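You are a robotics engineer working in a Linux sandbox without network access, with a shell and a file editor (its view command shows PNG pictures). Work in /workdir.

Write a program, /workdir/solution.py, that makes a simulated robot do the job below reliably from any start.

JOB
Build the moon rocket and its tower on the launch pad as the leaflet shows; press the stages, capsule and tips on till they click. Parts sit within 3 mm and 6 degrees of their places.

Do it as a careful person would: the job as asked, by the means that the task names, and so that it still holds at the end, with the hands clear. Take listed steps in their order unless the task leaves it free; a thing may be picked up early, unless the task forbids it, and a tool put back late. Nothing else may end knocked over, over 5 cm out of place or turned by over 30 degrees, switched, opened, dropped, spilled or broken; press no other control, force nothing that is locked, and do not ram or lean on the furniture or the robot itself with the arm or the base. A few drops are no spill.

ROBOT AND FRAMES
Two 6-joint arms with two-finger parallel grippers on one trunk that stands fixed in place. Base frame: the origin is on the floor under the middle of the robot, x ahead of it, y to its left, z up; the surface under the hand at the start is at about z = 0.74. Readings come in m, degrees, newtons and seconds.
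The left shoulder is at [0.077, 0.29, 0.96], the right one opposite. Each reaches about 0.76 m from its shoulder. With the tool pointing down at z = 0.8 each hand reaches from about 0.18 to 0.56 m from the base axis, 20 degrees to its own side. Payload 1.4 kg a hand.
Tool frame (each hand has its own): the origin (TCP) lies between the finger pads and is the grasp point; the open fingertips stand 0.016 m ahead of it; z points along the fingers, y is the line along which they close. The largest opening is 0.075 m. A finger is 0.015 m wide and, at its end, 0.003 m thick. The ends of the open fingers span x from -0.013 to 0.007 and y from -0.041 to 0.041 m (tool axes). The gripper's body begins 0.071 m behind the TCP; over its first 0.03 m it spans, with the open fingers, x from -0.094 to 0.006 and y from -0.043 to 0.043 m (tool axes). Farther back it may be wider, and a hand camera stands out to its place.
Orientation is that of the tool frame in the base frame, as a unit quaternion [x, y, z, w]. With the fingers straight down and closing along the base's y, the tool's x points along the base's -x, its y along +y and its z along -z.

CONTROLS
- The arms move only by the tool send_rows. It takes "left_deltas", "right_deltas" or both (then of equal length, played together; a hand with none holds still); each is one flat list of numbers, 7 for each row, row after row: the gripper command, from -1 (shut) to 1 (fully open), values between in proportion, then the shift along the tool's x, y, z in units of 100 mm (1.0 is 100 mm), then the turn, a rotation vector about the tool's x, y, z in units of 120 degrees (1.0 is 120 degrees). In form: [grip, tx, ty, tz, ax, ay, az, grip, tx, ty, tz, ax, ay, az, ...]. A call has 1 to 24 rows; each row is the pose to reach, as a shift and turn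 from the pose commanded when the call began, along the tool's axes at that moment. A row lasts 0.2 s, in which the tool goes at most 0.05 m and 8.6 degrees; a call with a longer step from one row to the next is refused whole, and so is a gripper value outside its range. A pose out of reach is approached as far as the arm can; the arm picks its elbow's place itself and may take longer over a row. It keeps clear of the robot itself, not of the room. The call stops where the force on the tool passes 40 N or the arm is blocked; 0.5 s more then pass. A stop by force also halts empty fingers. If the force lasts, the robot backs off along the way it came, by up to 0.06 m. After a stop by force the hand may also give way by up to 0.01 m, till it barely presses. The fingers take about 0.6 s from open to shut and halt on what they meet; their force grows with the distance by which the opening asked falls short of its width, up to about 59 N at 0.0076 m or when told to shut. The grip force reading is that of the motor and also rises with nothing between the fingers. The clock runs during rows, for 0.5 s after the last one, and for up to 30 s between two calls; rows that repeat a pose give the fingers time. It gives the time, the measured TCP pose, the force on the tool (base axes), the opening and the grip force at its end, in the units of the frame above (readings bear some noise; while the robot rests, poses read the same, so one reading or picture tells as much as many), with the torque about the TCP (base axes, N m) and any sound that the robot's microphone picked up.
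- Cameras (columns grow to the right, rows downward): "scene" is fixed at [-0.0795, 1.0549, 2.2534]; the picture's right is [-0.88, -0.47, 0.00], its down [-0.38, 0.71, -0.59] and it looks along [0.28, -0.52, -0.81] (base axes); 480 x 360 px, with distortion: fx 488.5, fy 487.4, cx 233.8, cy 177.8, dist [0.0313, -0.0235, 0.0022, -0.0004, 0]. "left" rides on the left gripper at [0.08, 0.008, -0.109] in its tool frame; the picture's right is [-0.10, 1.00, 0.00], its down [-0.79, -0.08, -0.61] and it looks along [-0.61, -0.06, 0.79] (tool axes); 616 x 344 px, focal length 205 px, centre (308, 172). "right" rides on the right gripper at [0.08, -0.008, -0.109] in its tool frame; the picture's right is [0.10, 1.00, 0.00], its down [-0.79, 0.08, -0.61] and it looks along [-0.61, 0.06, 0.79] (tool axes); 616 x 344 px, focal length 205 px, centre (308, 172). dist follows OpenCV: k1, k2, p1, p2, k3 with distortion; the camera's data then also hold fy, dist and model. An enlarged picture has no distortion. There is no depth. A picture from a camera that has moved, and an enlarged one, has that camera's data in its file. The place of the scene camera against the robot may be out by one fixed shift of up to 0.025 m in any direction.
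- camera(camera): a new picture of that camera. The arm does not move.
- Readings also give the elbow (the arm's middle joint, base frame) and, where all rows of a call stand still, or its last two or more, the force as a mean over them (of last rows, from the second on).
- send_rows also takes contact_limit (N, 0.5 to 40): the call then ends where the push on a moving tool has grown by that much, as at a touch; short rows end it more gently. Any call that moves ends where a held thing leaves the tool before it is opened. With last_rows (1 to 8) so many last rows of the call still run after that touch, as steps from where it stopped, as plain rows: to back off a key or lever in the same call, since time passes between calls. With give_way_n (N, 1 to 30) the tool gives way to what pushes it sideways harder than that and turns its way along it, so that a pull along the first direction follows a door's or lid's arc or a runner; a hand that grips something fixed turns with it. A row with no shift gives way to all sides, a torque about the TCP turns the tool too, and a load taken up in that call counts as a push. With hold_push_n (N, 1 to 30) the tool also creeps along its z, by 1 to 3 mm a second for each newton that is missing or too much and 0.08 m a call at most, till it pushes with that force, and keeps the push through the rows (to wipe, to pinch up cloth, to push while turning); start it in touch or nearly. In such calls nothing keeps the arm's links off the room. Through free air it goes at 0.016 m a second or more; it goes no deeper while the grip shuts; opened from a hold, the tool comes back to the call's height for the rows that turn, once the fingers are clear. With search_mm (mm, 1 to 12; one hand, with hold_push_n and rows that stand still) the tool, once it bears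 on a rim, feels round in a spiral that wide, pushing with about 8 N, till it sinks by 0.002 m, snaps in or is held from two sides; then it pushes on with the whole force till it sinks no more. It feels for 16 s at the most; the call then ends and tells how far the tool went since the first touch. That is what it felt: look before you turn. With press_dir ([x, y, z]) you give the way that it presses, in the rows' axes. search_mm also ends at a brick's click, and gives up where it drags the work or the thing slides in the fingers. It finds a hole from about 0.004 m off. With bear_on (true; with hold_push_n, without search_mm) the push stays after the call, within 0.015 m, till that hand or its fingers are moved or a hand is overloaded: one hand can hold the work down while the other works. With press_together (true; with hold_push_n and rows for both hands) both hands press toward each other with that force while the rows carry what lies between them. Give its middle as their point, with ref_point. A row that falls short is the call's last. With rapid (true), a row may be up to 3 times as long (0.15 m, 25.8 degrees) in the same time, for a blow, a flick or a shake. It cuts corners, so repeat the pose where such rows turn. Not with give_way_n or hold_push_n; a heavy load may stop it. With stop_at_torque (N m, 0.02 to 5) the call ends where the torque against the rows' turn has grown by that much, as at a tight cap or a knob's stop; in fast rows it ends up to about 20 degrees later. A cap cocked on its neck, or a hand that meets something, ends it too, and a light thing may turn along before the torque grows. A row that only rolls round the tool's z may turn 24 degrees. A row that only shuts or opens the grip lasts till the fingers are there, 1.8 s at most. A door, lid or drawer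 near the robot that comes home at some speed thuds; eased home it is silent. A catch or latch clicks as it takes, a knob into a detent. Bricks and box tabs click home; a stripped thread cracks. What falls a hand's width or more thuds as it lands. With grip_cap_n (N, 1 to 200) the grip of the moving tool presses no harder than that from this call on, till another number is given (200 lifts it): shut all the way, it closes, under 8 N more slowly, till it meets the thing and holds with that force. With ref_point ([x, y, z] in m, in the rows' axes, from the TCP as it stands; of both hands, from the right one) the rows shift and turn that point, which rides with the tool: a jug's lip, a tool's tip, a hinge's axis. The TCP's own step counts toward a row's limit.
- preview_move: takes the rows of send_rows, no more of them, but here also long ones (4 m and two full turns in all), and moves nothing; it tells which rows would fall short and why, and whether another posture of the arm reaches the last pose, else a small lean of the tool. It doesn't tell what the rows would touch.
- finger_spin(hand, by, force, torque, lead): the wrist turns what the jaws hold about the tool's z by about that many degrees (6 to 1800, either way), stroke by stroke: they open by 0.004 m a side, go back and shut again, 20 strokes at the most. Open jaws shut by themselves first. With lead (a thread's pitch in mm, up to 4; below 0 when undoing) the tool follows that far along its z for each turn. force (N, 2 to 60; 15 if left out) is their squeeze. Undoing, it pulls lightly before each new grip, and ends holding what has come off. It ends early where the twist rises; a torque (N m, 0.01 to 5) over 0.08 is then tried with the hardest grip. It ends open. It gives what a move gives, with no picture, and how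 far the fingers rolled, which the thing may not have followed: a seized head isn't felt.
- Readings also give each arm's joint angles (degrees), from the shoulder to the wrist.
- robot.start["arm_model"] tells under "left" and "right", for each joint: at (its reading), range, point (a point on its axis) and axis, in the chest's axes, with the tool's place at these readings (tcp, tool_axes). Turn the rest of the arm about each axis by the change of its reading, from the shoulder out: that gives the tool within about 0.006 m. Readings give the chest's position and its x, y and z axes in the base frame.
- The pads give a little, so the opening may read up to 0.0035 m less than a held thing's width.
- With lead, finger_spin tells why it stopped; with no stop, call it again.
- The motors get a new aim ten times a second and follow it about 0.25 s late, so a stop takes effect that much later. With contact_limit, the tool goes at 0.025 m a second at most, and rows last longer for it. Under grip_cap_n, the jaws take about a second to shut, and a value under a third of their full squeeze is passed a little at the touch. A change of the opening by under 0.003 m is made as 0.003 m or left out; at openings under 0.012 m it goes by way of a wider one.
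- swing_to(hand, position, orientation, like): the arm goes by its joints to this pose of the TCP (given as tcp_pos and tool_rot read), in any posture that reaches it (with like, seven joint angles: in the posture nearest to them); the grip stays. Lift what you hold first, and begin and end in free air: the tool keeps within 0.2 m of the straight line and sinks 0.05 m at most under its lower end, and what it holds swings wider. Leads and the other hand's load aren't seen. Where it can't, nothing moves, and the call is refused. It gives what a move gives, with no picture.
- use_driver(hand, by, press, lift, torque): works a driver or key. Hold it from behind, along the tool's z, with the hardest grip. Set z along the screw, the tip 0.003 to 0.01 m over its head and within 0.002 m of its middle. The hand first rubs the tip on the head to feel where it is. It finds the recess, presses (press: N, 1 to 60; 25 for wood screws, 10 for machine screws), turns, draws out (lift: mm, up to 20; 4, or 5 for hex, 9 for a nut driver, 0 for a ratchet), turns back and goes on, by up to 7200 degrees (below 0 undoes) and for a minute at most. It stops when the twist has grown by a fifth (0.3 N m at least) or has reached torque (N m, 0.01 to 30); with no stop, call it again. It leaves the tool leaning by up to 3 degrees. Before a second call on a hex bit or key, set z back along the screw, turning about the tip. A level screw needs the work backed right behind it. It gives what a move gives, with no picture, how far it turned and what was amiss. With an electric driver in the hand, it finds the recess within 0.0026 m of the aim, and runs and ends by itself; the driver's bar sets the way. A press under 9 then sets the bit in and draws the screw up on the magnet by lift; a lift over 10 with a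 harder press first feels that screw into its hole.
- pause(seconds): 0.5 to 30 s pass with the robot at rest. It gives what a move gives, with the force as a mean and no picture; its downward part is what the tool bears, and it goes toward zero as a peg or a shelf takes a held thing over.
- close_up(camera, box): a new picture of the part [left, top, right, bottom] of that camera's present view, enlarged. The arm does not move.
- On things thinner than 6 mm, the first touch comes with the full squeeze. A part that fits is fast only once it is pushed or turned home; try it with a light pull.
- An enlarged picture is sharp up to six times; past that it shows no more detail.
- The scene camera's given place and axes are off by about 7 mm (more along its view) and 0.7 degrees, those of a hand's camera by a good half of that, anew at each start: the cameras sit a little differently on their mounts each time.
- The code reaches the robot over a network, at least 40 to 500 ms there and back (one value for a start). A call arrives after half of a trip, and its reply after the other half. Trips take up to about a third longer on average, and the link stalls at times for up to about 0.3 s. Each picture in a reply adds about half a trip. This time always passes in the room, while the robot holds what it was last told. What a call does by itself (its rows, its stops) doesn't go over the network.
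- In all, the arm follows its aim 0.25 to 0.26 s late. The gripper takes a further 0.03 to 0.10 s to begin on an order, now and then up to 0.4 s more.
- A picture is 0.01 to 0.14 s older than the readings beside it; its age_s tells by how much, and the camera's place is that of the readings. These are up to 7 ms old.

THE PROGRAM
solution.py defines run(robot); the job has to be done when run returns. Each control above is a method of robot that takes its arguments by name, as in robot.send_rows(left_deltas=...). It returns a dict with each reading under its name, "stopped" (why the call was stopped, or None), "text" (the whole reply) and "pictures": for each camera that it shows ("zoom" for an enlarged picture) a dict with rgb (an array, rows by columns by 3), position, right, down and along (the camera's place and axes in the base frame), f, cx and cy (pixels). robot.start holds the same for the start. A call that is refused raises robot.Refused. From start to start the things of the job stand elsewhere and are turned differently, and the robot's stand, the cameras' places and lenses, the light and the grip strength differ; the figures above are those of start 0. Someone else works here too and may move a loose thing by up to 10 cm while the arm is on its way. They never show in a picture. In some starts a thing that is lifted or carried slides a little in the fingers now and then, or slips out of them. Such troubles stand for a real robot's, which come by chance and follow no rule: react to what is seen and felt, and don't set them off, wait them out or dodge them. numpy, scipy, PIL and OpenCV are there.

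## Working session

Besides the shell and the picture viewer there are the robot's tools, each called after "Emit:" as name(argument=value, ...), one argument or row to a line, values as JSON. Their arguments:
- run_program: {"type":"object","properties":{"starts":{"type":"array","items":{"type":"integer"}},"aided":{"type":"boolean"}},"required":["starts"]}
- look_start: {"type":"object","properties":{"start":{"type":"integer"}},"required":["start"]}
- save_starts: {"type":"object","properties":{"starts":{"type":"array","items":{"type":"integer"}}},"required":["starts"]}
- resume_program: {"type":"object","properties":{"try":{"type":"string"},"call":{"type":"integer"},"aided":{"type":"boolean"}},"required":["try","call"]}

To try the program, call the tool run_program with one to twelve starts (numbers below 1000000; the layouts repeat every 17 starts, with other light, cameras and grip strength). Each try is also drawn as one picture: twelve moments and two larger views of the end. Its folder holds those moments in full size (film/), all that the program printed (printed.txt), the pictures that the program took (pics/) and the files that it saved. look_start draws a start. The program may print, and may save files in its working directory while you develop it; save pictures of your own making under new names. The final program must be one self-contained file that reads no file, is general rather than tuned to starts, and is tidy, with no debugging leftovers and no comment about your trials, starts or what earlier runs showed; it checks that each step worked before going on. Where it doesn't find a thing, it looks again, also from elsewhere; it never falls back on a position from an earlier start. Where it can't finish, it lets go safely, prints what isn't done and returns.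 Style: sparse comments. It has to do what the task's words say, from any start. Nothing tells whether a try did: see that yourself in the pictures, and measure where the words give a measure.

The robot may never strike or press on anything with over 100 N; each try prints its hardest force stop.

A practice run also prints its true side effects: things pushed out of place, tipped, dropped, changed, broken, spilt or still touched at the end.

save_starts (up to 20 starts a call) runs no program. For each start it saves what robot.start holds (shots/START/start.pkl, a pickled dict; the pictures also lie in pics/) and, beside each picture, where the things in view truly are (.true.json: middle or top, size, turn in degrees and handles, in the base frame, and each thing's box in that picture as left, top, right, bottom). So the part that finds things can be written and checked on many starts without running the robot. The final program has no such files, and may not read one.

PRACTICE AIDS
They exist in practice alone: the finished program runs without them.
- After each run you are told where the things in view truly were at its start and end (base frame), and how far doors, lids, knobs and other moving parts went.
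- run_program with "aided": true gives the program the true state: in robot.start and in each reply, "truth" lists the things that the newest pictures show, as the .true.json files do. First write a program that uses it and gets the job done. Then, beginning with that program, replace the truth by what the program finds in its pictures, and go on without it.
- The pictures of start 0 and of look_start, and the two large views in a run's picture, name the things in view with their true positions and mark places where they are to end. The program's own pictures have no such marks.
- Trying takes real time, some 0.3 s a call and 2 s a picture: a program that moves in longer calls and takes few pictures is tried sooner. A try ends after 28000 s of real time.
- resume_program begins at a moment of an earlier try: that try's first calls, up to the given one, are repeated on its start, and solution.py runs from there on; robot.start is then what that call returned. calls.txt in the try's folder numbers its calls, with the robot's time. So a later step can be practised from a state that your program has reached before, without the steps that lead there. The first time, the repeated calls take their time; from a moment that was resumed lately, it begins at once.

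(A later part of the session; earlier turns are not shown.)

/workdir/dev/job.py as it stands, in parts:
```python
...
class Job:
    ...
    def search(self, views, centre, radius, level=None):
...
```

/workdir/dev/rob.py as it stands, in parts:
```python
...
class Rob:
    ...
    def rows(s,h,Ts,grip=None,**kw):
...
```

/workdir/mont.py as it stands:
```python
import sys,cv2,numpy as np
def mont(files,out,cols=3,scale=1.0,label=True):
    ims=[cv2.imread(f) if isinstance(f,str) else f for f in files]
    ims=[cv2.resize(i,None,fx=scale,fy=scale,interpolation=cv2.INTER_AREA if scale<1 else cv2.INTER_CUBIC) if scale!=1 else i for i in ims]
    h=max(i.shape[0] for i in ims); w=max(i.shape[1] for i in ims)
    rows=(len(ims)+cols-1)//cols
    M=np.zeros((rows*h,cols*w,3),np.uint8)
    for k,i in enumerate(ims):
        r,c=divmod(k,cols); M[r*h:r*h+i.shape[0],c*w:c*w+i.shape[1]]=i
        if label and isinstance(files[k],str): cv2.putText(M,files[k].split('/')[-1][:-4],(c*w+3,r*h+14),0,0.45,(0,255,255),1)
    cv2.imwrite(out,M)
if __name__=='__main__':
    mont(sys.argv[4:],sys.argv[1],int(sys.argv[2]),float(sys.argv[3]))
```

Emit:
run_program(
  starts=[52,56,57,58,63,64],
  aided=true,
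)

```text
start 52: the program ran to its end; ended at 1731 s after 1224 calls; force stops 0; side effects: none; picture: runs/034_start52/film.png
truly, at the start (base frame, m): launch pad middle [0.422, 0.15, 0.764], turned -90.0 degrees; tail unit middle [0.308, 0.283, 0.772], turned -93.0 degrees; tail fin middle [0.322, 0.41, 0.775], turned -90.0 degrees; short booster pair middle [0.399, 0.34, 0.816], turned 21.0 degrees; tail fin middle [0.322, 0.485, 0.775], turned -90.0 degrees; short booster pair middle [0.494, 0.415, 0.816], turned -11.0 degrees; booster yoke middle [0.275, 0.059, 0.755], turned 142.0 degrees; launch tower middle [0.512, -0.025, 0.833], turned -90.0 degrees; first stage middle [0.404, 0.459, 0.77], turned -170.0 degrees; red booster tip middle [0.535, 0.029, 0.759], turned -7.0 degrees; red booster tip middle [0.462, -0.108, 0.759], turned 141.0 degrees; red booster tip middle [0.528, 0.127, 0.759], turned -120.0 degrees; red booster tip middle [0.275, -0.105, 0.759], turned 153.0 degrees; second stage middle [0.511, -0.233, 0.768], turned -35.0 degrees; crew capsule middle [0.262, 0.166, 0.765], turned -108.0 degrees; nose spike middle [0.324, -0.085, 0.755], turned -27.0 degrees
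truly, at the end (base frame, m): launch pad middle [0.422, 0.15, 0.764], turned -90.0 degrees; tail unit middle [0.422, 0.15, 0.79], turned -90.0 degrees; tail fin middle [0.458, 0.149, 0.794], turned -93.0 degrees; short booster pair middle [0.422, 0.114, 0.834], turned 90.0 degrees; tail fin middle [0.385, 0.15, 0.794], turned 90.0 degrees; short booster pair middle [0.422, 0.186, 0.834], turned -90.0 degrees; booster yoke middle [0.422, 0.15, 0.895], turned -90.0 degrees; launch tower middle [0.472, 0.072, 0.851], turned -90.0 degrees; first stage middle [0.422, 0.15, 0.859], turned 86.0 degrees; red booster tip middle [0.439, 0.186, 0.91], turned 152.0 degrees; red booster tip middle [0.405, 0.114, 0.91], turned -135.0 degrees; red booster tip middle [0.405, 0.186, 0.91], turned 99.0 degrees; red booster tip middle [0.439, 0.114, 0.91], turned -99.0 degrees; second stage middle [0.422, 0.15, 0.93], turned -2.0 degrees; crew capsule middle [0.422, 0.15, 0.965], turned -168.0 degrees; nose spike middle [0.422, 0.15, 0.992], turned -100.0 degrees
the first stage is not home yet; trying again
the fingers closed beside the booster tip; trying again
the booster tip is not home yet; trying again
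the booster tip is not home yet; trying again
the booster tip is not home yet; trying again
the second stage is not home yet; trying again
the capsule is not home yet; trying again
the launch tower does not go on; trying again
the launch tower is not home yet; trying again
the fingers closed beside the launch tower; trying again
the launch tower has slipped out of the fingers; trying again
the fingers closed beside the launch tower; trying again
the launch tower is not where it was; trying again
the launch tower is not where it was; trying again
ob.do(step)
    ~~~~~~^^^^^^
  File "/workdir/dev/job.py", line 492, in do
    self.advance(step, shunned)
    ~~~~~~~~~~~~^^^^^^^^^^^^^^^
  File "/workdir/dev/devrun.py", line 49, in g
    r=f(*a,**k)
  File "/workdir/dev/job.py", line 466, in advance
    raise Impasse('the %s is nowhere to be seen' % (PAD if self.pad.lost else step.kind).name)
arm.Impasse: the launch tower is nowhere to be seen

start 56: the program ran to its end; ended at 1507 s after 824 calls; force stops 0; side effects: none; picture: runs/034_start56/film.png
truly, at the start (base frame, m): launch pad middle [0.503, 0.145, 0.764], turned 165.0 degrees; tail unit middle [0.298, 0.219, 0.772], turned 88.0 degrees; tail fin middle [0.353, 0.42, 0.775], turned -89.0 degrees; short booster pair middle [0.365, 0.322, 0.816], turned -68.0 degrees; tail fin middle [0.352, 0.495, 0.775], turned -89.0 degrees; short booster pair middle [0.444, 0.416, 0.816], turned -134.0 degrees; booster yoke middle [0.332, -0.011, 0.755], turned -3.0 degrees; launch tower middle [0.552, -0.011, 0.833], turned -89.0 degrees; first stage middle [0.435, 0.545, 0.77], turned -179.0 degrees; red booster tip middle [0.275, -0.193, 0.751], turned -134.0 degrees; red booster tip middle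 [0.594, -0.145, 0.759], turned -138.0 degrees; red booster tip middle [0.538, -0.262, 0.751], turned -148.0 degrees; red booster tip middle [0.578, -0.205, 0.759], turned 149.0 degrees; second stage middle [0.519, -0.07, 0.768], turned -47.0 degrees; crew capsule middle [0.312, 0.102, 0.765], turned 71.0 degrees; nose spike middle [0.327, -0.253, 0.749], turned -3.0 degrees
truly, at the end (base frame, m): launch pad middle [0.503, 0.145, 0.764], turned 165.0 degrees; tail unit middle [0.503, 0.145, 0.79], turned -15.0 degrees; tail fin middle [0.494, 0.11, 0.794], turned 166.0 degrees; short booster pair middle [0.468, 0.154, 0.834], turned -15.0 degrees; tail fin middle [0.513, 0.18, 0.794], turned -16.0 degrees; short booster pair middle [0.538, 0.135, 0.834], turned 165.0 degrees; booster yoke middle [0.503, 0.145, 0.895], turned -15.0 degrees; launch tower middle [0.415, 0.117, 0.851], turned -16.0 degrees; first stage middle [0.503, 0.145, 0.859], turned 158.0 degrees; red booster tip middle [0.473, 0.17, 0.91], turned -63.0 degrees; red booster tip middle [0.542, 0.152, 0.91], turned -11.0 degrees; red booster tip middle [0.464, 0.137, 0.91], turned 6.0 degrees; red booster tip middle [0.533, 0.119, 0.91], turned 27.0 degrees; second stage middle [0.503, 0.145, 0.93], turned -147.0 degrees; crew capsule middle [0.503, 0.145, 0.965], turned 175.0 degrees; nose spike middle [0.503, 0.145, 0.992], turned -32.0 degrees
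the first stage is not home yet; trying again
the booster tip is not home yet; trying again
the booster tip is not home yet; trying again
the booster tip is not home yet; trying again
the second stage is not home yet; trying again
the capsule is not home yet; trying again

start 57: the program ran to its end; ended at 1317 s after 906 calls; force stops 0; side effects: none; picture: runs/034_start57/film.png
truly, at the start (base frame, m): launch pad middle [0.475, 0.132, 0.764], turned -88.0 degrees; tail unit middle [0.241, 0.536, 0.77], turned 32.0 degrees; tail fin middle [0.322, 0.41, 0.775], turned -90.0 degrees; short booster pair middle [0.265, 0.22, 0.816], turned 168.0 degrees; tail fin middle [0.322, 0.485, 0.775], turned -90.0 degrees; short booster pair middle [0.301, 0.651, 0.752], turned -175.0 degrees; booster yoke middle [0.28, 0.041, 0.755], turned -90.0 degrees; launch tower middle [0.512, -0.025, 0.833], turned -90.0 degrees; first stage middle [0.47, 0.507, 0.77], turned 94.0 degrees; red booster tip middle [0.348, -0.211, 0.759], turned 136.0 degrees; red booster tip middle [0.519, -0.104, 0.759], turned -3.0 degrees; red booster tip middle [0.366, -0.017, 0.759], turned -116.0 degrees; red booster tip middle [0.233, -0.089, 0.751], turned 101.0 degrees; second stage middle [0.311, -0.074, 0.768], turned 148.0 degrees; crew capsule middle [0.237, -0.058, 0.761], turned 90.0 degrees; nose spike middle [0.395, -0.166, 0.755], turned -56.0 degrees
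truly, at the end (base frame, m): launch pad middle [0.475, 0.132, 0.764], turned -88.0 degrees; tail unit middle [0.475, 0.132, 0.79], turned -87.0 degrees; tail fin middle [0.512, 0.133, 0.794], turned -89.0 degrees; short booster pair middle [0.477, 0.096, 0.834], turned 92.0 degrees; tail fin middle [0.439, 0.13, 0.794], turned 92.0 degrees; short booster pair middle [0.474, 0.168, 0.834], turned -88.0 degrees; booster yoke middle [0.475, 0.132, 0.895], turned 92.0 degrees; launch tower middle [0.528, 0.056, 0.851], turned -89.0 degrees; first stage middle [0.475, 0.132, 0.859], turned 82.0 degrees; red booster tip middle [0.46, 0.095, 0.91], turned -158.0 degrees; red booster tip middle [0.491, 0.169, 0.91], turned 86.0 degrees; red booster tip middle [0.457, 0.168, 0.91], turned 86.0 degrees; red booster tip middle [0.494, 0.097, 0.91], turned -142.0 degrees; second stage middle [0.475, 0.132, 0.93], turned 141.0 degrees; crew capsule middle [0.475, 0.132, 0.965], turned -142.0 degrees; nose spike middle [0.475, 0.132, 0.992], turned 69.0 degrees
the first stage is not home yet; trying again
the booster tip is not home yet; trying again
the booster tip is not home yet; trying again
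the booster tip is not home yet; trying again
the booster tip is not home yet; trying again
the second stage is not home yet; trying again
the capsule is not home yet; trying again

start 58: the program ran to its end; ended at 1558 s after 1020 calls; force stops 0; side effects: none; picture: runs/034_start58/film.png
truly, at the start (base frame, m): launch pad middle [0.463, 0.173, 0.764], turned -1.0 degrees; tail unit middle [0.352, 0.39, 0.772], turned -4.0 degrees; tail fin middle [0.414, 0.383, 0.775], turned -91.0 degrees; short booster pair middle [0.631, 0.238, 0.816], turned 172.0 degrees; tail fin middle [0.416, 0.458, 0.775], turned -91.0 degrees; short booster pair middle [0.347, 0.62, 0.752], turned 154.0 degrees; booster yoke middle [0.427, -0.086, 0.755], turned 141.0 degrees; launch tower middle [0.595, -0.056, 0.833], turned -91.0 degrees; first stage middle [0.589, 0.394, 0.77], turned 2.0 degrees; red booster tip middle [0.618, -0.251, 0.759], turned 50.0 degrees; red booster tip middle [0.596, -0.186, 0.759], turned -153.0 degrees; red booster tip middle [0.389, 0.044, 0.759], turned -95.0 degrees; red booster tip middle [0.401, -0.172, 0.759], turned -176.0 degrees; second stage middle [0.502, -0.231, 0.768], turned -120.0 degrees; crew capsule middle [0.664, -0.158, 0.762], turned 168.0 degrees; nose spike middle [0.377, -0.232, 0.755], turned 156.0 degrees
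truly, at the end (base frame, m): launch pad middle [0.463, 0.173, 0.764], turned -1.0 degrees; tail unit middle [0.463, 0.172, 0.79], turned 179.0 degrees; tail fin middle [0.463, 0.208, 0.794], turned 0.0 degrees; short booster pair middle [0.499, 0.172, 0.834], turned -1.0 degrees; tail fin middle [0.462, 0.136, 0.794], turned 180.0 degrees; short booster pair middle [0.427, 0.173, 0.834], turned 179.0 degrees; booster yoke middle [0.463, 0.172, 0.895], turned 179.0 degrees; launch tower middle [0.542, 0.221, 0.851], turned 90.0 degrees; first stage middle [0.463, 0.172, 0.859], turned 66.0 degrees; red booster tip middle [0.499, 0.189, 0.91], turned 125.0 degrees; red booster tip middle [0.499, 0.155, 0.91], turned -178.0 degrees; red booster tip middle [0.427, 0.156, 0.91], turned -126.0 degrees; red booster tip middle [0.427, 0.19, 0.91], turned 96.0 degrees; second stage middle [0.463, 0.172, 0.93], turned -39.0 degrees; crew capsule middle [0.463, 0.172, 0.965], turned -117.0 degrees; nose spike middle [0.463, 0.172, 0.992], turned -125.0 degrees
the booster pair does not go on; trying again
the first stage is not home yet; trying again
the booster tip is not home yet; trying again
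the booster tip is not home yet; trying again
the booster tip is not home yet; trying again
the second stage is not home yet; trying again
the capsule is not home yet; trying again

start 63: the program ran to its end; ended at 1283 s after 661 calls; force stops 0; side effects: none; picture: runs/034_start63/film.png
truly, at the start (base frame, m): launch pad middle [0.492, 0.19, 0.764], turned -7.0 degrees; tail unit middle [0.335, 0.143, 0.769], turned -13.0 degrees; tail fin middle [0.422, 0.46, 0.775], turned -90.0 degrees; short booster pair middle [0.397, 0.424, 0.816], turned -84.0 degrees; tail fin middle [0.422, 0.535, 0.775], turned -90.0 degrees; short booster pair middle [0.618, 0.471, 0.816], turned -46.0 degrees; booster yoke middle [0.351, 0.007, 0.755], turned -165.0 degrees; launch tower middle [0.612, 0.025, 0.833], turned -90.0 degrees; first stage middle [0.592, 0.567, 0.77], turned -8.0 degrees; red booster tip middle [0.629, -0.029, 0.759], turned 92.0 degrees; red booster tip middle [0.631, -0.157, 0.759], turned -58.0 degrees; red booster tip middle [0.503, -0.015, 0.759], turned 71.0 degrees; red booster tip middle [0.5, -0.273, 0.751], turned -125.0 degrees; second stage middle [0.559, 0.035, 0.768], turned -85.0 degrees; nose spike middle [0.431, -0.039, 0.755], turned 112.0 degrees; rocket board middle [0.512, 0.2, 0.751], turned -90.0 degrees
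truly, at the end (base frame, m): launch pad middle [0.492, 0.19, 0.764], turned -7.0 degrees; tail unit middle [0.492, 0.19, 0.79], turned 173.0 degrees; tail fin middle [0.497, 0.226, 0.794], turned -8.0 degrees; short booster pair middle [0.528, 0.186, 0.834], turned 173.0 degrees; tail fin middle [0.488, 0.154, 0.794], turned 173.0 degrees; short booster pair middle [0.456, 0.195, 0.834], turned 173.0 degrees; booster yoke middle [0.492, 0.19, 0.895], turned -7.0 degrees; launch tower middle [0.612, 0.025, 0.833], turned -90.0 degrees; first stage middle [0.492, 0.19, 0.859], turned -109.0 degrees; red booster tip middle [0.705, 0.014, 0.751], turned 87.0 degrees; red booster tip middle [0.459, 0.212, 0.91], turned 81.0 degrees; red booster tip middle [0.454, 0.178, 0.91], turned -140.0 degrees; red booster tip middle [0.526, 0.169, 0.91], turned 179.0 degrees; second stage middle [0.559, 0.035, 0.768], turned -85.0 degrees; crew capsule middle [0.382, -0.08, 0.765], turned -28.0 degrees; nose spike middle [0.431, -0.039, 0.755], turned 112.0 degrees
the first stage is not home yet; trying again
the booster tip is not home yet; trying again
the fingers closed beside the booster tip; trying again
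the booster tip is not where it was; trying again
the booster tip is not home yet; trying again
in main
    job.do(step)
    ~~~~~~^^^^^^
  File "/workdir/dev/job.py", line 492, in do
    self.advance(step, shunned)
    ~~~~~~~~~~~~^^^^^^^^^^^^^^^
  File "/workdir/dev/devrun.py", line 49, in g
    r=f(*a,**k)
  File "/workdir/dev/job.py", line 473, in advance
    raise Impasse('the %s cannot be brought to its seat' % step.kind.name)
arm.Impasse: the booster tip cannot be brought to its seat

start 64: the program ran to its end; ended at 1343 s after 779 calls; force stops 0; side effects: rk capsule broken; picture: runs/034_start64/film.png
truly, at the start (base frame, m): launch pad middle [0.474, 0.193, 0.763], turned -175.0 degrees; tail unit middle [0.475, 0.348, 0.772], turned -124.0 degrees; tail fin middle [0.48, 0.399, 0.775], turned -90.0 degrees; short booster pair middle [0.566, 0.322, 0.816], turned -17.0 degrees; tail fin middle [0.48, 0.474, 0.775], turned -90.0 degrees; short booster pair middle [0.636, 0.424, 0.816], turned 56.0 degrees; booster yoke middle [0.447, -0.081, 0.755], turned -5.0 degrees; launch tower middle [0.669, -0.036, 0.833], turned -90.0 degrees; first stage middle [0.634, 0.482, 0.77], turned -90.0 degrees; red booster tip middle [0.486, -0.241, 0.759], turned -86.0 degrees; red booster tip middle [0.716, -0.149, 0.759], turned 67.0 degrees; red booster tip middle [0.58, 0.029, 0.759], turned 95.0 degrees; red booster tip middle [0.396, -0.178, 0.753], turned -153.0 degrees; second stage middle [0.43, -0.276, 0.763], turned -66.0 degrees; crew capsule middle [0.707, 0.023, 0.765], turned -11.0 degrees; rocket board middle [0.57, 0.139, 0.751], turned -90.0 degrees
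truly, at the end (base frame, m): launch pad middle [0.474, 0.193, 0.763], turned -175.0 degrees; tail unit middle [0.474, 0.192, 0.789], turned 5.0 degrees; tail fin middle [0.476, 0.156, 0.793], turned -176.0 degrees; short booster pair middle [0.437, 0.189, 0.833], turned -175.0 degrees; tail fin middle [0.471, 0.228, 0.793], turned 4.0 degrees; short booster pair middle [0.509, 0.196, 0.834], turned 6.0 degrees; booster yoke middle [0.472, 0.192, 0.894], turned 5.0 degrees; launch tower middle [0.669, -0.036, 0.833], turned -90.0 degrees; first stage middle [0.473, 0.192, 0.858], turned 89.0 degrees; red booster tip middle [0.435, 0.206, 0.908], turned -148.0 degrees; red booster tip middle [0.438, 0.172, 0.908], turned -86.0 degrees; red booster tip middle [0.506, 0.213, 0.909], turned 129.0 degrees; red booster tip middle [0.51, 0.179, 0.909], turned -77.0 degrees; second stage middle [0.471, 0.192, 0.929], turned 104.0 degrees; crew capsule middle [-8.46, 25.347, -59.983], turned -6.0 degrees; nose spike middle [0.698, -0.102, 0.755], turned 37.0 degrees
the first stage is not home yet; trying again
the booster tip is not home yet; trying again
the booster tip is not home yet; trying again
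the booster tip is not home yet; trying again
the booster tip is not home yet; trying again
the second stage is not home yet; trying again
the capsule has shifted in the fingers; trying again
the capsule is not where it was; trying again
le "/workdir/dev/arm.py", line 66, in send
    self.take(reply, chunk[:-1] + read_joints(reply, self.hand) - chunk[-1] if far and not reply['stopped'] else ())
    ~~~~~~~~~^^^^^^^^^^^^^^^^^^^^^^^^^^^^^^^^^^^^^^^^^^^^^^^^^^^^^^^^^^^^^^^^^^^^^^^^^^^^^^^^^^^^^^^^^^^^^^^^^^^^^^^
  File "/workdir/dev/arm.py", line 50, in take
    raise Impasse('something has broken')
arm.Impasse: something has broken
```

```bash
cd /workdir; n=$(grep -n 'PLAN.*tower' runs/034_start52/trace.txt | head -1 | cut -d: -f1); tail -n +$n runs/034_start52/trace.txt | cut -c1-150 | head -40; echo ...;  tail -n +$n runs/034_start52/trace.txt | grep -E 'PLAN|SETB|LOWER|SEARCH|true l|confirm|grip|!!' | cut -c1-150 | head -60
```

```text
 826 PLAN t1173 cpu102 launch tower [510.4 -25.1 748. ] left cost 1.4 w22 tilt -30->-30 seat H[ -3.9   0.  144.7]
 827    true tail fin [ 1. 36. 30. -3.  1.]
 827    true short booster pair [  36.   -0.   70. -180.    0.]
 827    true tail fin [  -0.  -37.   30. -180.    1.]
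 827    true short booster pair [-36.   0.  70.   0.   0.]
 827    true red booster tip [ -36.   17.  146. -118.    0.]
 827    true red booster tip [ 36. -17. 146. -46.   0.]
 827    true red booster tip [ -36.  -17.  146. -171.    0.]
 827    true red booster tip [ 36.  17. 146. -10.   0.]
 828    true tail fin [ 1. 36. 30. -3.  1.]
 828    true short booster pair [  36.   -0.   70. -180.    0.]
 828    true tail fin [  -0.  -37.   30. -180.    1.]
 828    true short booster pair [-36.   0.  70.   0.   0.]
 828    true red booster tip [ -36.   17.  146. -118.    0.]
 828    true red booster tip [ 36. -17. 146. -46.   0.]
 828    true red booster tip [ -36.  -17.  146. -171.    0.]
 828    true red booster tip [ 36.  17. 146. -10.   0.]
 828   go left [-41.  45.  52.  56. -17. -42.]
 829    true tail fin [ 1. 36. 30. -3.  1.]
 829    true short booster pair [  36.   -0.   70. -180.    0.]
 829    true tail fin [  -0.  -37.   30. -180.    1.]
 829    true short booster pair [-36.   0.  70.   0.   0.]
 829    true red booster tip [ -36.   17.  146. -118.    0.]
 829    true red booster tip [ 36. -17. 146. -46.   0.]
 829    true red booster tip [ -36.  -17.  146. -171.    0.]
 829    true red booster tip [ 36.  17. 146. -10.   0.]
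 830    true tail fin [ 1. 36. 30. -3.  1.]
 830    true short booster pair [  36.   -0.   70. -180.    0.]
 830    true tail fin [  -0.  -37.   30. -180.    1.]
 830    true short booster pair [-36.   0.  70.   0.   0.]
 830    true red booster tip [ -36.   17.  146. -118.    0.]
 830    true red booster tip [ 36. -17. 146. -46.   0.]
 830    true red booster tip [ -36.  -17.  146. -171.    0.]
 830    true red booster tip [ 36.  17. 146. -10.   0.]
 831    true tail fin [ 1. 36. 30. -3.  1.]
 831    true short booster pair [  36.   -0.   70. -180.    0.]
 831    true tail fin [  -0.  -37.   30. -180.    1.]
 831    true short booster pair [-36.   0.  70.   0.   0.]
 831    true red booster tip [ -36.   17.  146. -118.    0.]
 831    true red booster tip [ 36. -17. 146. -46.   0.]
...
 826 PLAN t1173 cpu102 launch tower [510.4 -25.1 748. ] left cost 1.4 w22 tilt -30->-30 seat H[ -3.9   0.  144.7]
 840   grip 0.0 -> 21.4 f 22.1
 845    true launch tower [ 81.  40. 124.   1.   1.]
 849    true launch tower [ 78.  43. 127.   1.   1.]
 850    true launch tower [ 80.  50. 133.   1.   2.]
 851    true launch tower [ 74.  43. 126.   1.   1.]
 852    true launch tower [ 77.  43. 112.   1.   1.]
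 855    true launch tower [ 77.  43. 105.   1.   1.]
 856    true launch tower [ 78.  45. 101.   1.   1.]
 857    true launch tower [ 78.  47. 101.   1.   0.]
 858    true launch tower [ 83.  53. 101.   1.   1.]
 858 LOWER launch tower False [12.4 -5.8 10.1 -0.9 -1.9  0.4]
 859    true launch tower [ 82.  50. 110.   1.   1.]
 862    true launch tower [ 74.  38. 104.   1.   1.]
 863    true launch tower [ 74.  39. 101.   0.   1.]
 864    true launch tower [ 74.  42. 101.   1.   1.]
 865    true launch tower [ 79.  50. 101.   1.   2.]
 865 LOWER launch tower False [13.7 -8.1 10.5 -1.3 -2.2  0.4]
 866    true launch tower [ 79.  47. 108.   1.   2.]
 869    true launch tower [ 74.  37. 101.   1.   4.]
 870    true launch tower [ 75.  41. 101.   1.   3.]
 871    true launch tower [ 80.  53. 101.   1.   2.]
 871 LOWER launch tower False [15.8 -8.4 12.1 -1.2 -2.4  0.3]
 872    true launch tower [ 79.  49. 107.   1.   2.]
 875    true launch tower [ 71.  34. 102.   1.   5.]
 876    true launch tower [ 73.  39. 101.   1.   3.]
 877    true launch tower [ 75.  49. 101.   1.   2.]
 877 LOWER launch tower False [11.2 -3.5 11.5 -0.4 -1.7  0.2]
 878    true launch tower [ 76.  46. 109.   1.   3.]
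 881    true launch tower [ 76.  35. 104.   1.   4.]
 882    true launch tower [ 76.  37. 101.   0.   4.]
 884    true launch tower [ 80.  48. 101.   1.   2.]
 884 LOWER launch tower False [14.6 -7.2 12.  -1.  -2.3  0.4]
 885    true launch tower [ 78.  45. 107.   1.   3.]
 888    true launch tower [ 73.  39. 104.   1.   4.]
 889    true launch tower [ 74.  41. 101.   1.   4.]
 891    true launch tower [ 76.  50. 100.   2.   3.]
 891 LOWER launch tower False [12.2 -4.  11.  -0.5 -1.9  0.3]
 892    true launch tower [ 75.  46. 107.   2.   4.]
 895    true launch tower [ 72.  37. 102.   2.   4.]
 896    true launch tower [ 73.  40. 101.   1.   4.]
 897    true launch tower [ 75.  46. 101.   2.   3.]
 897 LOWER launch tower False [ 9.8 -5.  11.9 -0.6 -1.5  0.1]
 898    true launch tower [ 75.  42. 109.   2.   4.]
 901    true launch tower [ 75.  35. 103.   2.   5.]
 902    true launch tower [ 76.  40. 101.   2.   4.]
 903    true launch tower [ 77.  49. 101.   3.   2.]
 905    true launch tower [77. 51. 99.  2.  1.]
 905 LOWER launch tower False [13.6 -3.6 10.8 -0.4 -2.2  0.4]
 906    true launch tower [ 76.  47. 107.   2.   2.]
 909    true launch tower [ 74.  40. 102.   2.   5.]
 910    true launch tower [ 76.  44. 101.   2.   4.]
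 911    true launch tower [ 76.  50. 101.   2.   3.]
 911 LOWER launch tower False [11.6 -4.4 12.6 -0.5 -2.   0.2]
 912    true launch tower [ 75.  46. 106.   2.   3.]
 915    true launch tower [ 73.  35. 102.   2.   5.]
 917    true launch tower [ 76.  46. 101.   2.   4.]
 919    true launch tower [ 77.  49. 100.   2.   4.]
 919 LOWER launch tower False [15.7 -6.  11.8 -0.8 -2.5  0.1]
 920    true launch tower [ 75.  45. 108.   2.   4.]
```

```bash
cd /workdir; n=$(grep -n 'PLAN.*tower' runs/034_start52/trace.txt | head -1 | cut -d: -f1); tail -n +$n runs/034_start52/trace.txt | grep -v '    true ' | cut -c1-160 | head -44; echo ...;  tail -n +$n runs/034_start52/trace.txt | grep -E 'PLAN|SETB|SEARCH|confirm|grip|!!|measure launch t' | cut -c1-170 | head -50
```

```text
 826 PLAN t1173 cpu102 launch tower [510.4 -25.1 748. ] left cost 1.4 w22 tilt -30->-30 seat H[ -3.9   0.  144.7]
 828   go left [-41.  45.  52.  56. -17. -42.]
 831   cal n45 [ 0. -0.  0. -0.  0.  0.]
 832   fit measure launch tower sc 0.74 n 170 d [ 3.1  0.  -0.9 -0.1 -0.5  0.4] sd [0.8 0.3 0.6] true [-1.5  0.   0.9] y-90.0 t0
 833   line err [-1.5 -2.8  1.3 -0.4 -0.1 -0.1] F [-0.6  0.3  0.5] w 42.0
 835   fit measure launch tower sc 0.81 n 172 d [ 0.3  0.2 -0.8  0.1  0.4 -0.7] sd [0.7 0.3 0.4] true [-1.8 -0.1  1.7] y-90.0 t0
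 836   line err [-3.  -0.2 -3.3  0.   0.3  0.1] F [-4.5  3.4 -0.3] w 42.0
 837   line err [-2.5  0.1 -2.5  0.1  0.3 -0.1] F [-3.1  1.6 -0.9] w 42.0
 838   line err [-2.3  0.9 -3.3  0.4  0.5 -0.1] F [-3.   2.9 -0.7] w 42.0
 839   line err [-0.5 -0.3 -2.  -0.   0.2 -0.2] F [-0.3  0.2 -0.5] w 42.0
 839   settle err [-0.5 -0.3 -2.  -0.   0.2 -0.2] F [-0.3  0.2 -0.5] w 42.0
 840   grip 0.0 -> 21.4 f 22.1
 841   line err [-0.7  0.9 -2.9  0.3  0.3  0.3] F [-3.2  3.1 -0.5] w 21.4
 842   line err [-2.6 -1.  -2.3  0.3  0.5 -0.1] F [ 0.4  0.7 -0.6] w 21.4
 844   fit check_hold launch tower sc 0.88 n 140 d [ 0.1  0.7  0.6  0.   1.  -1.6] sd [0.8 0.3 0.4] true [-2.5  0.6  0.9] y-90.0 t1
 844 seat
 845   go left [-33.  24.  83.  43. -15. -35.]
 847   fit check_hold launch tower sc 0.86 n 140 d [-0.   0.1 -0.   0.2  0.1 -0.2] sd [0.8 0.3 0.4] true [-1.4  0.4  0.6] y-89.0 t1
 848   cal n45 [0. 0. 0. 0. 0. 0.]
 848   fit sight_pad group sc 0.56 n 316 d [ 0.6  1.4  0.3  0.   0.1 -0.3] sd [0.4 0.3 0.2] 
 849   line err [-1.9 -0.4 -2.8 -0.1  0.6  0.2] F [-2.1 -0.2 -0.7] w 21.4
 850   line err [ 2.6 -2.   3.8 -0.6 -0.8 -0.1] F [ 1.9 -1.5 -0.1] w 21.4
 851   line err [-2.   2.1 -4.1  0.6  0.7  0.1] F [-1.5  0.5 -0.3] w 21.4
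 851   settle err [-2.   2.1 -4.1  0.6  0.7  0.1] F [-1.5  0.5 -0.3] w 21.4
 852   line err [-2.5 -0.7 -1.   0.3  0.6 -0.1] F [0.2 0.7 0.4] w 21.4
 854   fit check_hold launch tower sc 0.88 n 140 d [-0.2  0.1 -0.1 -0.1  0.1 -0.1] sd [0.9 0.3 0.4] true [-1.5  0.5  1.6] y-89.0 t1
 854   fit sight_host launch pad sc 0.62 n 110 d [-0.9 -0.4 -0.1  0.1  0.  -0.1] sd [0.5 0.3 0.4] true [ 2.6 -0.6 -1.9] y-90.0 t0
 855   line err [-1.4  0.5 -1.1  0.2  0.3 -0.1] F [ 2.3 -1.9  1.1] w 21.4
 856   line err [ 0.6 -0.2  3.7 -0.2 -0.2  0. ] F [ 0.  -1.1  4.8] w 21.4
 857   line err [ 2.8 -0.8  7.1 -0.2 -1.   0.1] F [0.3 0.2 5.3] w 21.4
 858   push err [ 7.6 -3.6  2.4 -0.9 -1.9  0.4] F [0.7 0.  4.9] w 21.4 [ 0.   0.  -2.5]
 858 LOWER launch tower False [12.4 -5.8 10.1 -0.9 -1.9  0.4]
 859   line err [-1.4  0.5 -2.4 -0.   0.3 -0.1] F [ 0.7 -0.3 -0.7] w 21.4
 861   fit check_hold launch tower sc 0.85 n 140 d [-0.1 -0.1  0.6 -0.1  0.7 -0. ] sd [0.9 0.3 0.4] true [-4.8 -0.2  1.1] y-89.0 t1
 861   fit sight_host launch pad sc 0.67 n 71 d [-0.4  0.2 -0.  -0.   0.  -0. ] sd [0.5 0.4 0.4] true [ 2.1 -1.1 -2. ] y-90.0 t0
 862   line err [-1.2 -0.9 -1.3 -0.2  0.2  0. ] F [ 2.1 -1.5 -0.8] w 21.4
 863   line err [-0.2 -0.3  4.  -0.1 -0.2 -0.3] F [-0.8  0.   4.7] w 21.4
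 864   line err [ 1.9 -0.9  7.1 -0.3 -0.8 -0.2] F [ 0.  -1.2  6.9] w 21.4
 865   push err [ 8.2 -5.   2.7 -1.3 -2.2  0.4] F [-0.6 -0.3  4.1] w 21.4 [ 0.   0.  -2.5]
 865 LOWER launch tower False [13.7 -8.1 10.5 -1.3 -2.2  0.4]
 866   line err [-1.5  0.9 -3.3 -0.   0.5 -0.2] F [ 0.1  0.2 -1.6] w 21.4
 868   fit check_hold launch tower sc 0.70 n 138 d [-0.6 -0.2  2.  -0.6 -2.  -0. ] sd [1.  0.3 0.5] true [-4.5  0.1 -0.2] y-89.0 t2
 868   fit sight_host launch pad sc 0.67 n 91 d [-0.3 -0.1 -0.   0.   0.   0. ] sd [0.5 0.3 0.4] true [ 2.  -0.9 -1.9] y-90.0 t0
 869   line err [-1.6 -0.5 -3.  -0.1  0.3 -0.3] F [-3.1  1.3 -0.7] w 21.4
...
 826 PLAN t1173 cpu102 launch tower [510.4 -25.1 748. ] left cost 1.4 w22 tilt -30->-30 seat H[ -3.9   0.  144.7]
 832   fit measure launch tower sc 0.74 n 170 d [ 3.1  0.  -0.9 -0.1 -0.5  0.4] sd [0.8 0.3 0.6] true [-1.5  0.   0.9] y-90.0 t0
 835   fit measure launch tower sc 0.81 n 172 d [ 0.3  0.2 -0.8  0.1  0.4 -0.7] sd [0.7 0.3 0.4] true [-1.8 -0.1  1.7] y-90.0 t0
 840   grip 0.0 -> 21.4 f 22.1
 920 SETBACK the launch tower does not go on
 928   grip 35.4 -> 35.5 f 0.1
 929 PLAN t1322 cpu104 launch tower [385.1 300.3 748. ] left cost 1.8 w22 tilt -15->-15 seat H[ -2.5   0.  120.5]
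 933   fit measure launch tower sc 0.63 n 152 d [-1.6  0.2  0.3 -1.6  0.7  0.1] sd [0.5 0.6 0.6] true [ -5.5 -16.5  -0.3] y-21.0 t0
 936   fit measure launch tower sc 0.58 n 154 d [-0.4  0.1 -0.2 -0.2  0.3  0.9] sd [0.5 0.5 0.6] true [ -5.1 -16.6  -0.1] y-21.0 t0
 939   grip 0.0 -> 21.1 f 22.2
 985   grip 31.1 -> 31.2 f 0.0
 988   fit confirm launch tower sc 0.41 n 163 d [-4.4 -0.2  0.2  0.3 -0.1 -0.3] sd [1.1 0.2 1.1] true [-21.5   5.2  -0.9] y-91.0 t0
 988 SETBACK the launch tower is not home yet
 988 PLAN t1397 cpu105 launch tower [465.6  71.8 766.9] right cost 1.8 w22 tilt -38->-37 seat H[ -4.4   0.  119.2]
 993   fit measure launch tower sc 0.41 n 163 d [ 0.7  0.1 -0.4  0.2  0.   3.1] sd [0.8 1.8 0.6] true [-22.2   5.1  -0.5] y-91.0 t0
 996   fit measure launch tower sc 0.47 n 152 d [-0.8  0.7  0.2 -0.8  0.1 -0.7] sd [0.6 1.4 0.5] true [-21.4   7.5  -0.7] y-91.0 t2
1000   grip 0.0 -> 0.0 f 30.3
1001   grip 42.0 -> 42.0 f 0.1
1001 SETBACK the fingers closed beside the launch tower
1002 PLAN t1420 cpu106 launch tower [465.4  71.6 766.7] left cost 2.9 w22 tilt -22->-23 seat H[ -3.2   0.  145.2]
1007   fit measure launch tower sc 0.52 n 146 d [-8.9  2.8  0.3  0.4  0.8 -5.1] sd [1.2 0.8 0.7] true [-24.5   2.7  -0.9] y-96.0 t0
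1010   fit measure launch tower sc 0.42 n 150 d [-3.4  1.5  0.1  0.5  1.3 -1.7] sd [1.  0.4 0.6] true [-21.1   1.1  -1.1] y-96.0 t0
1014   grip 0.0 -> 18.0 f 23.5
1038    !! stopped in row 3 (left hand): the held thing left the tool; the commanded pose is now the measured one ['stopped in row 3 (left hand): the held thing left the 
1038 SETBACK the launch tower has slipped out of the fingers
1058   fit measure launch tower sc 0.22 n 127 d [-0.   0.9 -0.  -1.3  0.5 -1.1] sd [0.4 0.4 0.8] true [ 5.8  2.4 11.4] y-91.0 t16
1058 SEARCH [] lost ['launch tower']
1058 SEARCH [] lost ['launch tower']
1058 SEARCH [] lost ['launch tower']
1079   fit measure launch tower sc 0.31 n 454 d [ 0.3  0.7 -0.9  1.1 -0.6 -1.5] sd [0.1 0.1 0.2] true [ 5.4  2.6 12.3] y-91.0 t16
1079 SEARCH [] lost ['launch tower']
1079 SEARCH [('launch tower', array([434.,  84., 766.]), 1)] lost []
1079 PLAN t1523 cpu123 launch tower [433.7  84.  765.8] right cost 3.0 w22 tilt -44->-45 seat H[ -4.9   0.  161.5]
1083   fit measure launch tower sc 0.45 n 139 d [ 1.2  0.8  0.3 -0.6  0.7 -0.1] sd [0.8 1.8 0.5] true [17.8 -3.9  7. ] y-91.0 t16
1086   fit measure launch tower sc 0.45 n 137 d [ 1.2  0.7  0.1  0.2 -0.   0.4] sd [0.5 1.3 0.5] true [16.6 -4.6  6.9] y-91.0 t16
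1090   grip 0.0 -> 25.2 f 19.7
1091   grip 38.0 -> 38.2 f 0.0
1091 SETBACK the fingers closed beside the launch tower
1092 PLAN t1549 cpu125 launch tower [435.2  84.9 766.2] left cost 4.1 w22 tilt -9->-7 seat H[ -1.8   0.  120.8]
1098   fit measure launch tower sc 0.28 n 88 d [ 5.7 -3.7  0.1  0.5 -0.2 -3.3] sd [0.4 1.8 0.7] true [22.9 -4.9  2.8] y-90.0 t7
1098 SETBACK the launch tower is not where it was
1120   fit measure launch tower sc 0.38 n 270 d [ 2.3  0.1 -0.2  0.7 -0.3  0.7] sd [0.2 0.3 0.3] true [ 34.2 -14.8   0.1] y-90.0 t0
1120 SEARCH [('launch tower', array([517., 252., 748.]), 0)] lost []
1120 PLAN t1586 cpu127 launch tower [517.4 251.9 748. ] left cost 3.8 w22 tilt -45->-45 seat H[ -4.9   0.  161.5]
1124   fit measure launch tower sc 0.09 n 212 d [-1.7 -5.8 -0.1 -1.2  0.1  0.6] sd [2.2 1.  0.7] true [ -43.7 -174.1   18.1] y-90.0 t0
1124 SETBACK the launch tower is not where it was
1142   fit measure launch tower sc 0.16 n 573 d [-1.1  0.1  0.1 -0.5  0.6 -1.3] sd [0.1 0.2 0.3] true [ -44.3 -179.9   17.9] y-90.0 t0
1142 SEARCH [] lost ['launch tower']
1142 SEARCH [] lost ['launch tower']
1142 SEARCH [] lost ['launch tower']
```

```bash
cd /workdir/dev; cat > t32.py <<'E'
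import glob,re,sys,numpy as np,collections
np.set_printoptions(precision=1,suppress=True)
V=lambda s:np.array(s.split(),float)
S=collections.defaultdict(list); Z=collections.defaultdict(list)
for f in sorted(sum((glob.glob(f'../runs/{r}_start*/trace.txt') for r in sys.argv[1:]),[])):
    fails=[]; part=host=None; lines=[]
    for l in open(f):
        if l.endswith(' seat\n'): fails=[]
        m=re.search(r'fit (check_hold|sight_host).* true \[(.*?)\]',l)
        if m:
            if m[1]=='check_hold': part=V(m[2])
            else: host=V(m[2]); lines=[]
        m=re.search(r'(line|push) err \[(.*?)\]',l)
        if m: lines.append(V(m[2])[:3])
        m=re.search(r'LOWER (.*) (True|False) \[(.*?)\]',l)
        if m:
            rel=part-host if part is not None and host is not None else np.zeros(3)
            if m[2]=='True':
                S[m[1]].append(len(fails)); Z[m[1]].append(np.r_[rel,V(m[3])[2]])
                if fails: print(f[8:19],m[1],len(fails),*fails[:2])
                fails=[]
            else: fails.append('| rel%s ctl%s end%s'%(rel,lines[0],V(m[3])[:3]))
        if 'does not go on' in l: print(f[8:19],'GAVE UP',l.strip()[13:30],*fails[:1]); fails=[]
for k in S: print(k,np.bincount(S[k]),'rel rms',np.sqrt((np.array(Z[k])**2).mean(0))[:3],'z',np.array(Z[k])[:,3].mean().round(1))
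E
python3 t32.py 025 026 034
```

```text
025_start2/ launch tower 6 | rel[-4.3  0.4  2.8] ctl[1.6 0.9 1. ] end[-3.6  6.5 10.5] | rel[-4.4 -2.   3. ] ctl[-0.1 -1.5 -1. ] end[ 1.2  7.5 10.5]
025_start27 booster pair 3 | rel[-0.5  0.5  1.5] ctl[-0.6  1.8 -1.8] end[ 6.9 -2.7 11.9] | rel[-0.1  0.7  1.1] ctl[-1.4  0.3 -1.2] end[11.  -4.2 12.5]
025_start27 launch tower 9 | rel[-1.2  1.2  3.1] ctl[-0.4  0.  -1.2] end[ 3.2 -0.2  8.6] | rel[-1.3  1.1  4.3] ctl[-0.1  0.4 -0.7] end[13.5 -3.8 10.6]
025_start28 GAVE UP he spike does not | rel[ -0.3   0.2 -11.9] ctl[-2.5  0.1 -1.2] end[-0.3  2.5  7.6]
026_start35 GAVE UP he first stage do | rel[6.9 0.5 0. ] ctl[-0.3  0.3  0.4] end[-0.6 -3.5  8.4]
026_start35 GAVE UP he booster tip do | rel[0.  0.3 1.1] ctl[ 0.7 -1.4  5.5] end[ 0.7 -1.5 18.7]
026_start35 GAVE UP he booster tip do | rel[ 0.  -1.4  0.5] ctl[-0.6 -0.4 -1.8] end[ 0.5 -0.9  8.4]
026_start35 GAVE UP the booster tip d | rel[-0.3 -0.4  0.7] ctl[ 0.7  0.3 -0. ] end[-0.2 -0.4  7.7]
026_start35 GAVE UP the booster tip d | rel[ 0.1 -0.8 -0.1] ctl[-0.2  1.  -1. ] end[ 0.9 -0.7  8.4]
026_start35 GAVE UP the booster tip d | rel[0.1 0.1 1.2] ctl[0.2 0.2 0.1] end[ 0.1 -1.   6.6]
026_start35 GAVE UP the booster tip d | rel[-0.8 -1.   0.7] ctl[ 0.3  0.3 -1. ] end[1.8 0.5 7.3]
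026_start39 GAVE UP he fin does not g | rel[ 0.1 -2.3 -3.7] ctl[ 0.2  0.4 -0.6] end[-0.2 -1.7  3.7]
034_start52 GAVE UP he launch tower d | rel[-4.1  1.1  3.5] ctl[-1.4  0.5 -1.1] end[12.4 -5.8 10.1]
034_start52 launch tower 4 | rel[-16.5   0.2   0.3] ctl[-1.4  0.   0.3] end[ 7.5 -3.1 12.5] | rel[-17.3  -0.4   1.4] ctl[-1.1  0.7 -2.7] end[-1.4  0.9 11.6]
034_start58 GAVE UP he booster pair d | rel[ 0.3 -1.7  0.5] ctl[0.1 0.1 0. ] end[-0.   0.3  9.6]
tail unit [18] rel rms [2.3 2.3 1.4] z -0.2
fin [35] rel rms [0.7 0.8 0.8] z 0.7
booster pair [33  0  0  1] rel rms [0.7 0.8 1.3] z -0.1
first stage [17] rel rms [0.7 0.8 1.4] z 2.2
yoke [17] rel rms [0.5 0.6 0.5] z -0.1
booster tip [64] rel rms [0.7 0.8 1.2] z 1.9
second stage [12] rel rms [0.7 0.8 0.6] z 2.9
capsule [9] rel rms [0.6 0.6 0.7] z 1.8
spike [9] rel rms [0.4 0.4 0.9] z 0.8
launch tower [7 0 0 0 1 0 1 0 0 1] rel rms [6.3 2.5 3. ] z -0.4
```

```bash
cd /workdir/dev; cat > t33.py <<'E'
import glob,re,sys,numpy as np,collections
np.set_printoptions(precision=1,suppress=True)
V=lambda s:np.array(s.split(),float)
S=collections.defaultdict(list)
for f in sorted(sum((glob.glob(f'../runs/{r}_start*/trace.txt') for r in sys.argv[1:]),[])):
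    kind=None; last=None; seen=set(); rows=[]
    for l in open(f):
        m=re.search(r'PLAN t\d+ cpu\d+ ([a-z ]+) \[',l)
        if m: kind=m[1]; seen=set()
        m=re.search(r'fit (check_hold|sight_host|measure) ([a-z ]+) sc (\S+) .* true \[(.*?)\]',l)
        if m and float(m[3])>.5 and m[2] in(kind,'launch pad','tail unit','first stage','booster pair') and abs(V(m[4])).max()<25:
            rows.append((kind,m[1],V(m[4])))
    base=np.median([r[2] for r in rows],0)*(1,1,0)
    for k,w,v in rows:
        if abs(v-base).max()<8: S[k,w].append(v-base)
for k in sorted(S): print(*k,len(S[k]),np.mean(S[k],0),np.std(S[k],0))
E
python3 t33.py 025 026 034 | column -c 200
```

```text
bash: column: command not found
Exception ignored on flushing sys.stdout:
BrokenPipeError: [Errno 32] Broken pipe
```

```bash
cd /workdir/dev; python3 t33.py 025 026 034 | paste - - 
```

```text
booster pair check_hold 119 [-0.7 -0.1 -0.1] [1.4 1.2 0.7]	booster pair measure 69 [-1.4 -0.5 -0.2] [2.2 1.4 0.4]
booster pair sight_host 47 [ 0.   0.1 -1.2] [0.4 0.6 0.2]	booster tip check_hold 380 [ 0.3 -0.2  0.1] [2.1 1.4 0.7]
booster tip measure 312 [ 0.9 -0.2 -0.2] [2.5 1.4 0.5]	booster tip sight_host 112 [ 0.1  0.2 -0.5] [0.6 0.7 0.4]
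capsule check_hold 30 [ 0.1  0.1 -0.1] [1.5 0.8 0.6]	capsule measure 43 [ 0.3 -0.3  0.2] [2.5 1.5 0.5]
fin check_hold 124 [-0.6  0.2 -0.4] [1.8 1.  1.2]	fin measure 100 [-0.9 -0.3 -0.5] [2.6 1.  0.4]
fin sight_host 45 [-0.4  0.6  0.1] [0.7 0.6 0.2]	first stage check_hold 90 [ 0.2 -0.1  0.1] [1.7 0.9 0.6]
first stage measure 71 [ 0.6 -0.2  0.2] [2.1 1.  0.3]	first stage sight_host 12 [-0.   0.1 -0.2] [0.8 0.8 0.6]
launch tower check_hold 61 [-2.7 -0.1  0.7] [2.8 1.9 1.1]	launch tower measure 33 [-0.7  0.2  0.3] [2.9 1.7 0.9]
launch tower sight_host 40 [ 0.3 -0.2 -2.1] [0.6 0.8 0.8]	second stage check_hold 58 [ 0.5 -0.3 -0.3] [1.8 1.3 0.5]
second stage measure 66 [ 0.6 -0.  -0.4] [2.2 1.2 0.5]	second stage sight_host 6 [ 0.2  0.1 -0.3] [0.5 0.6 0.6]
spike check_hold 57 [ 0.6 -1.2 -0.3] [2.  2.2 0.9]	spike measure 30 [ 1.2 -0.3  0. ] [3.1 1.2 0.4]
tail unit check_hold 52 [-0.5 -0.   0.1] [1.6 1.4 0.6]	tail unit measure 36 [-0.5 -0.8  0.1] [2.4 2.  0.5]
tail unit sight_host 18 [-0.4  0.3 -1.1] [0.4 0.7 0.2]	yoke check_hold 53 [ 0.3 -0.1 -0.3] [1.7 1.1 0.4]
yoke measure 34 [ 0.8 -0.5 -0.3] [2.2 1.2 0.3]	yoke sight_host 15 [ 0.1  0.1 -0.4] [0.7 0.7 0.4]
```

```bash
cd /workdir; ls runs/034_start52/ov | grep -E '^08[345]' | tr '\n' ' '; python3 mont.py pics/a.png 2 1.0 runs/034_start52/ov/0835* runs/034_start52/ov/0844* runs/034_start52/ov/0854_c* runs/034_start52/ov/0854_s* runs/034_start52/ov/0993* runs/034_start52/ov/0988*
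```

```text
0832_measure_launchtower.jpg 0835_measure_launchtower.jpg 0844_check_hold_launchtower.jpg 0847_check_hold_launchtower.jpg 0848_sight_pad_group.jpg 0854_check_hold_launchtower.jpg 0854_sight_host_launchpad.jpg 
```

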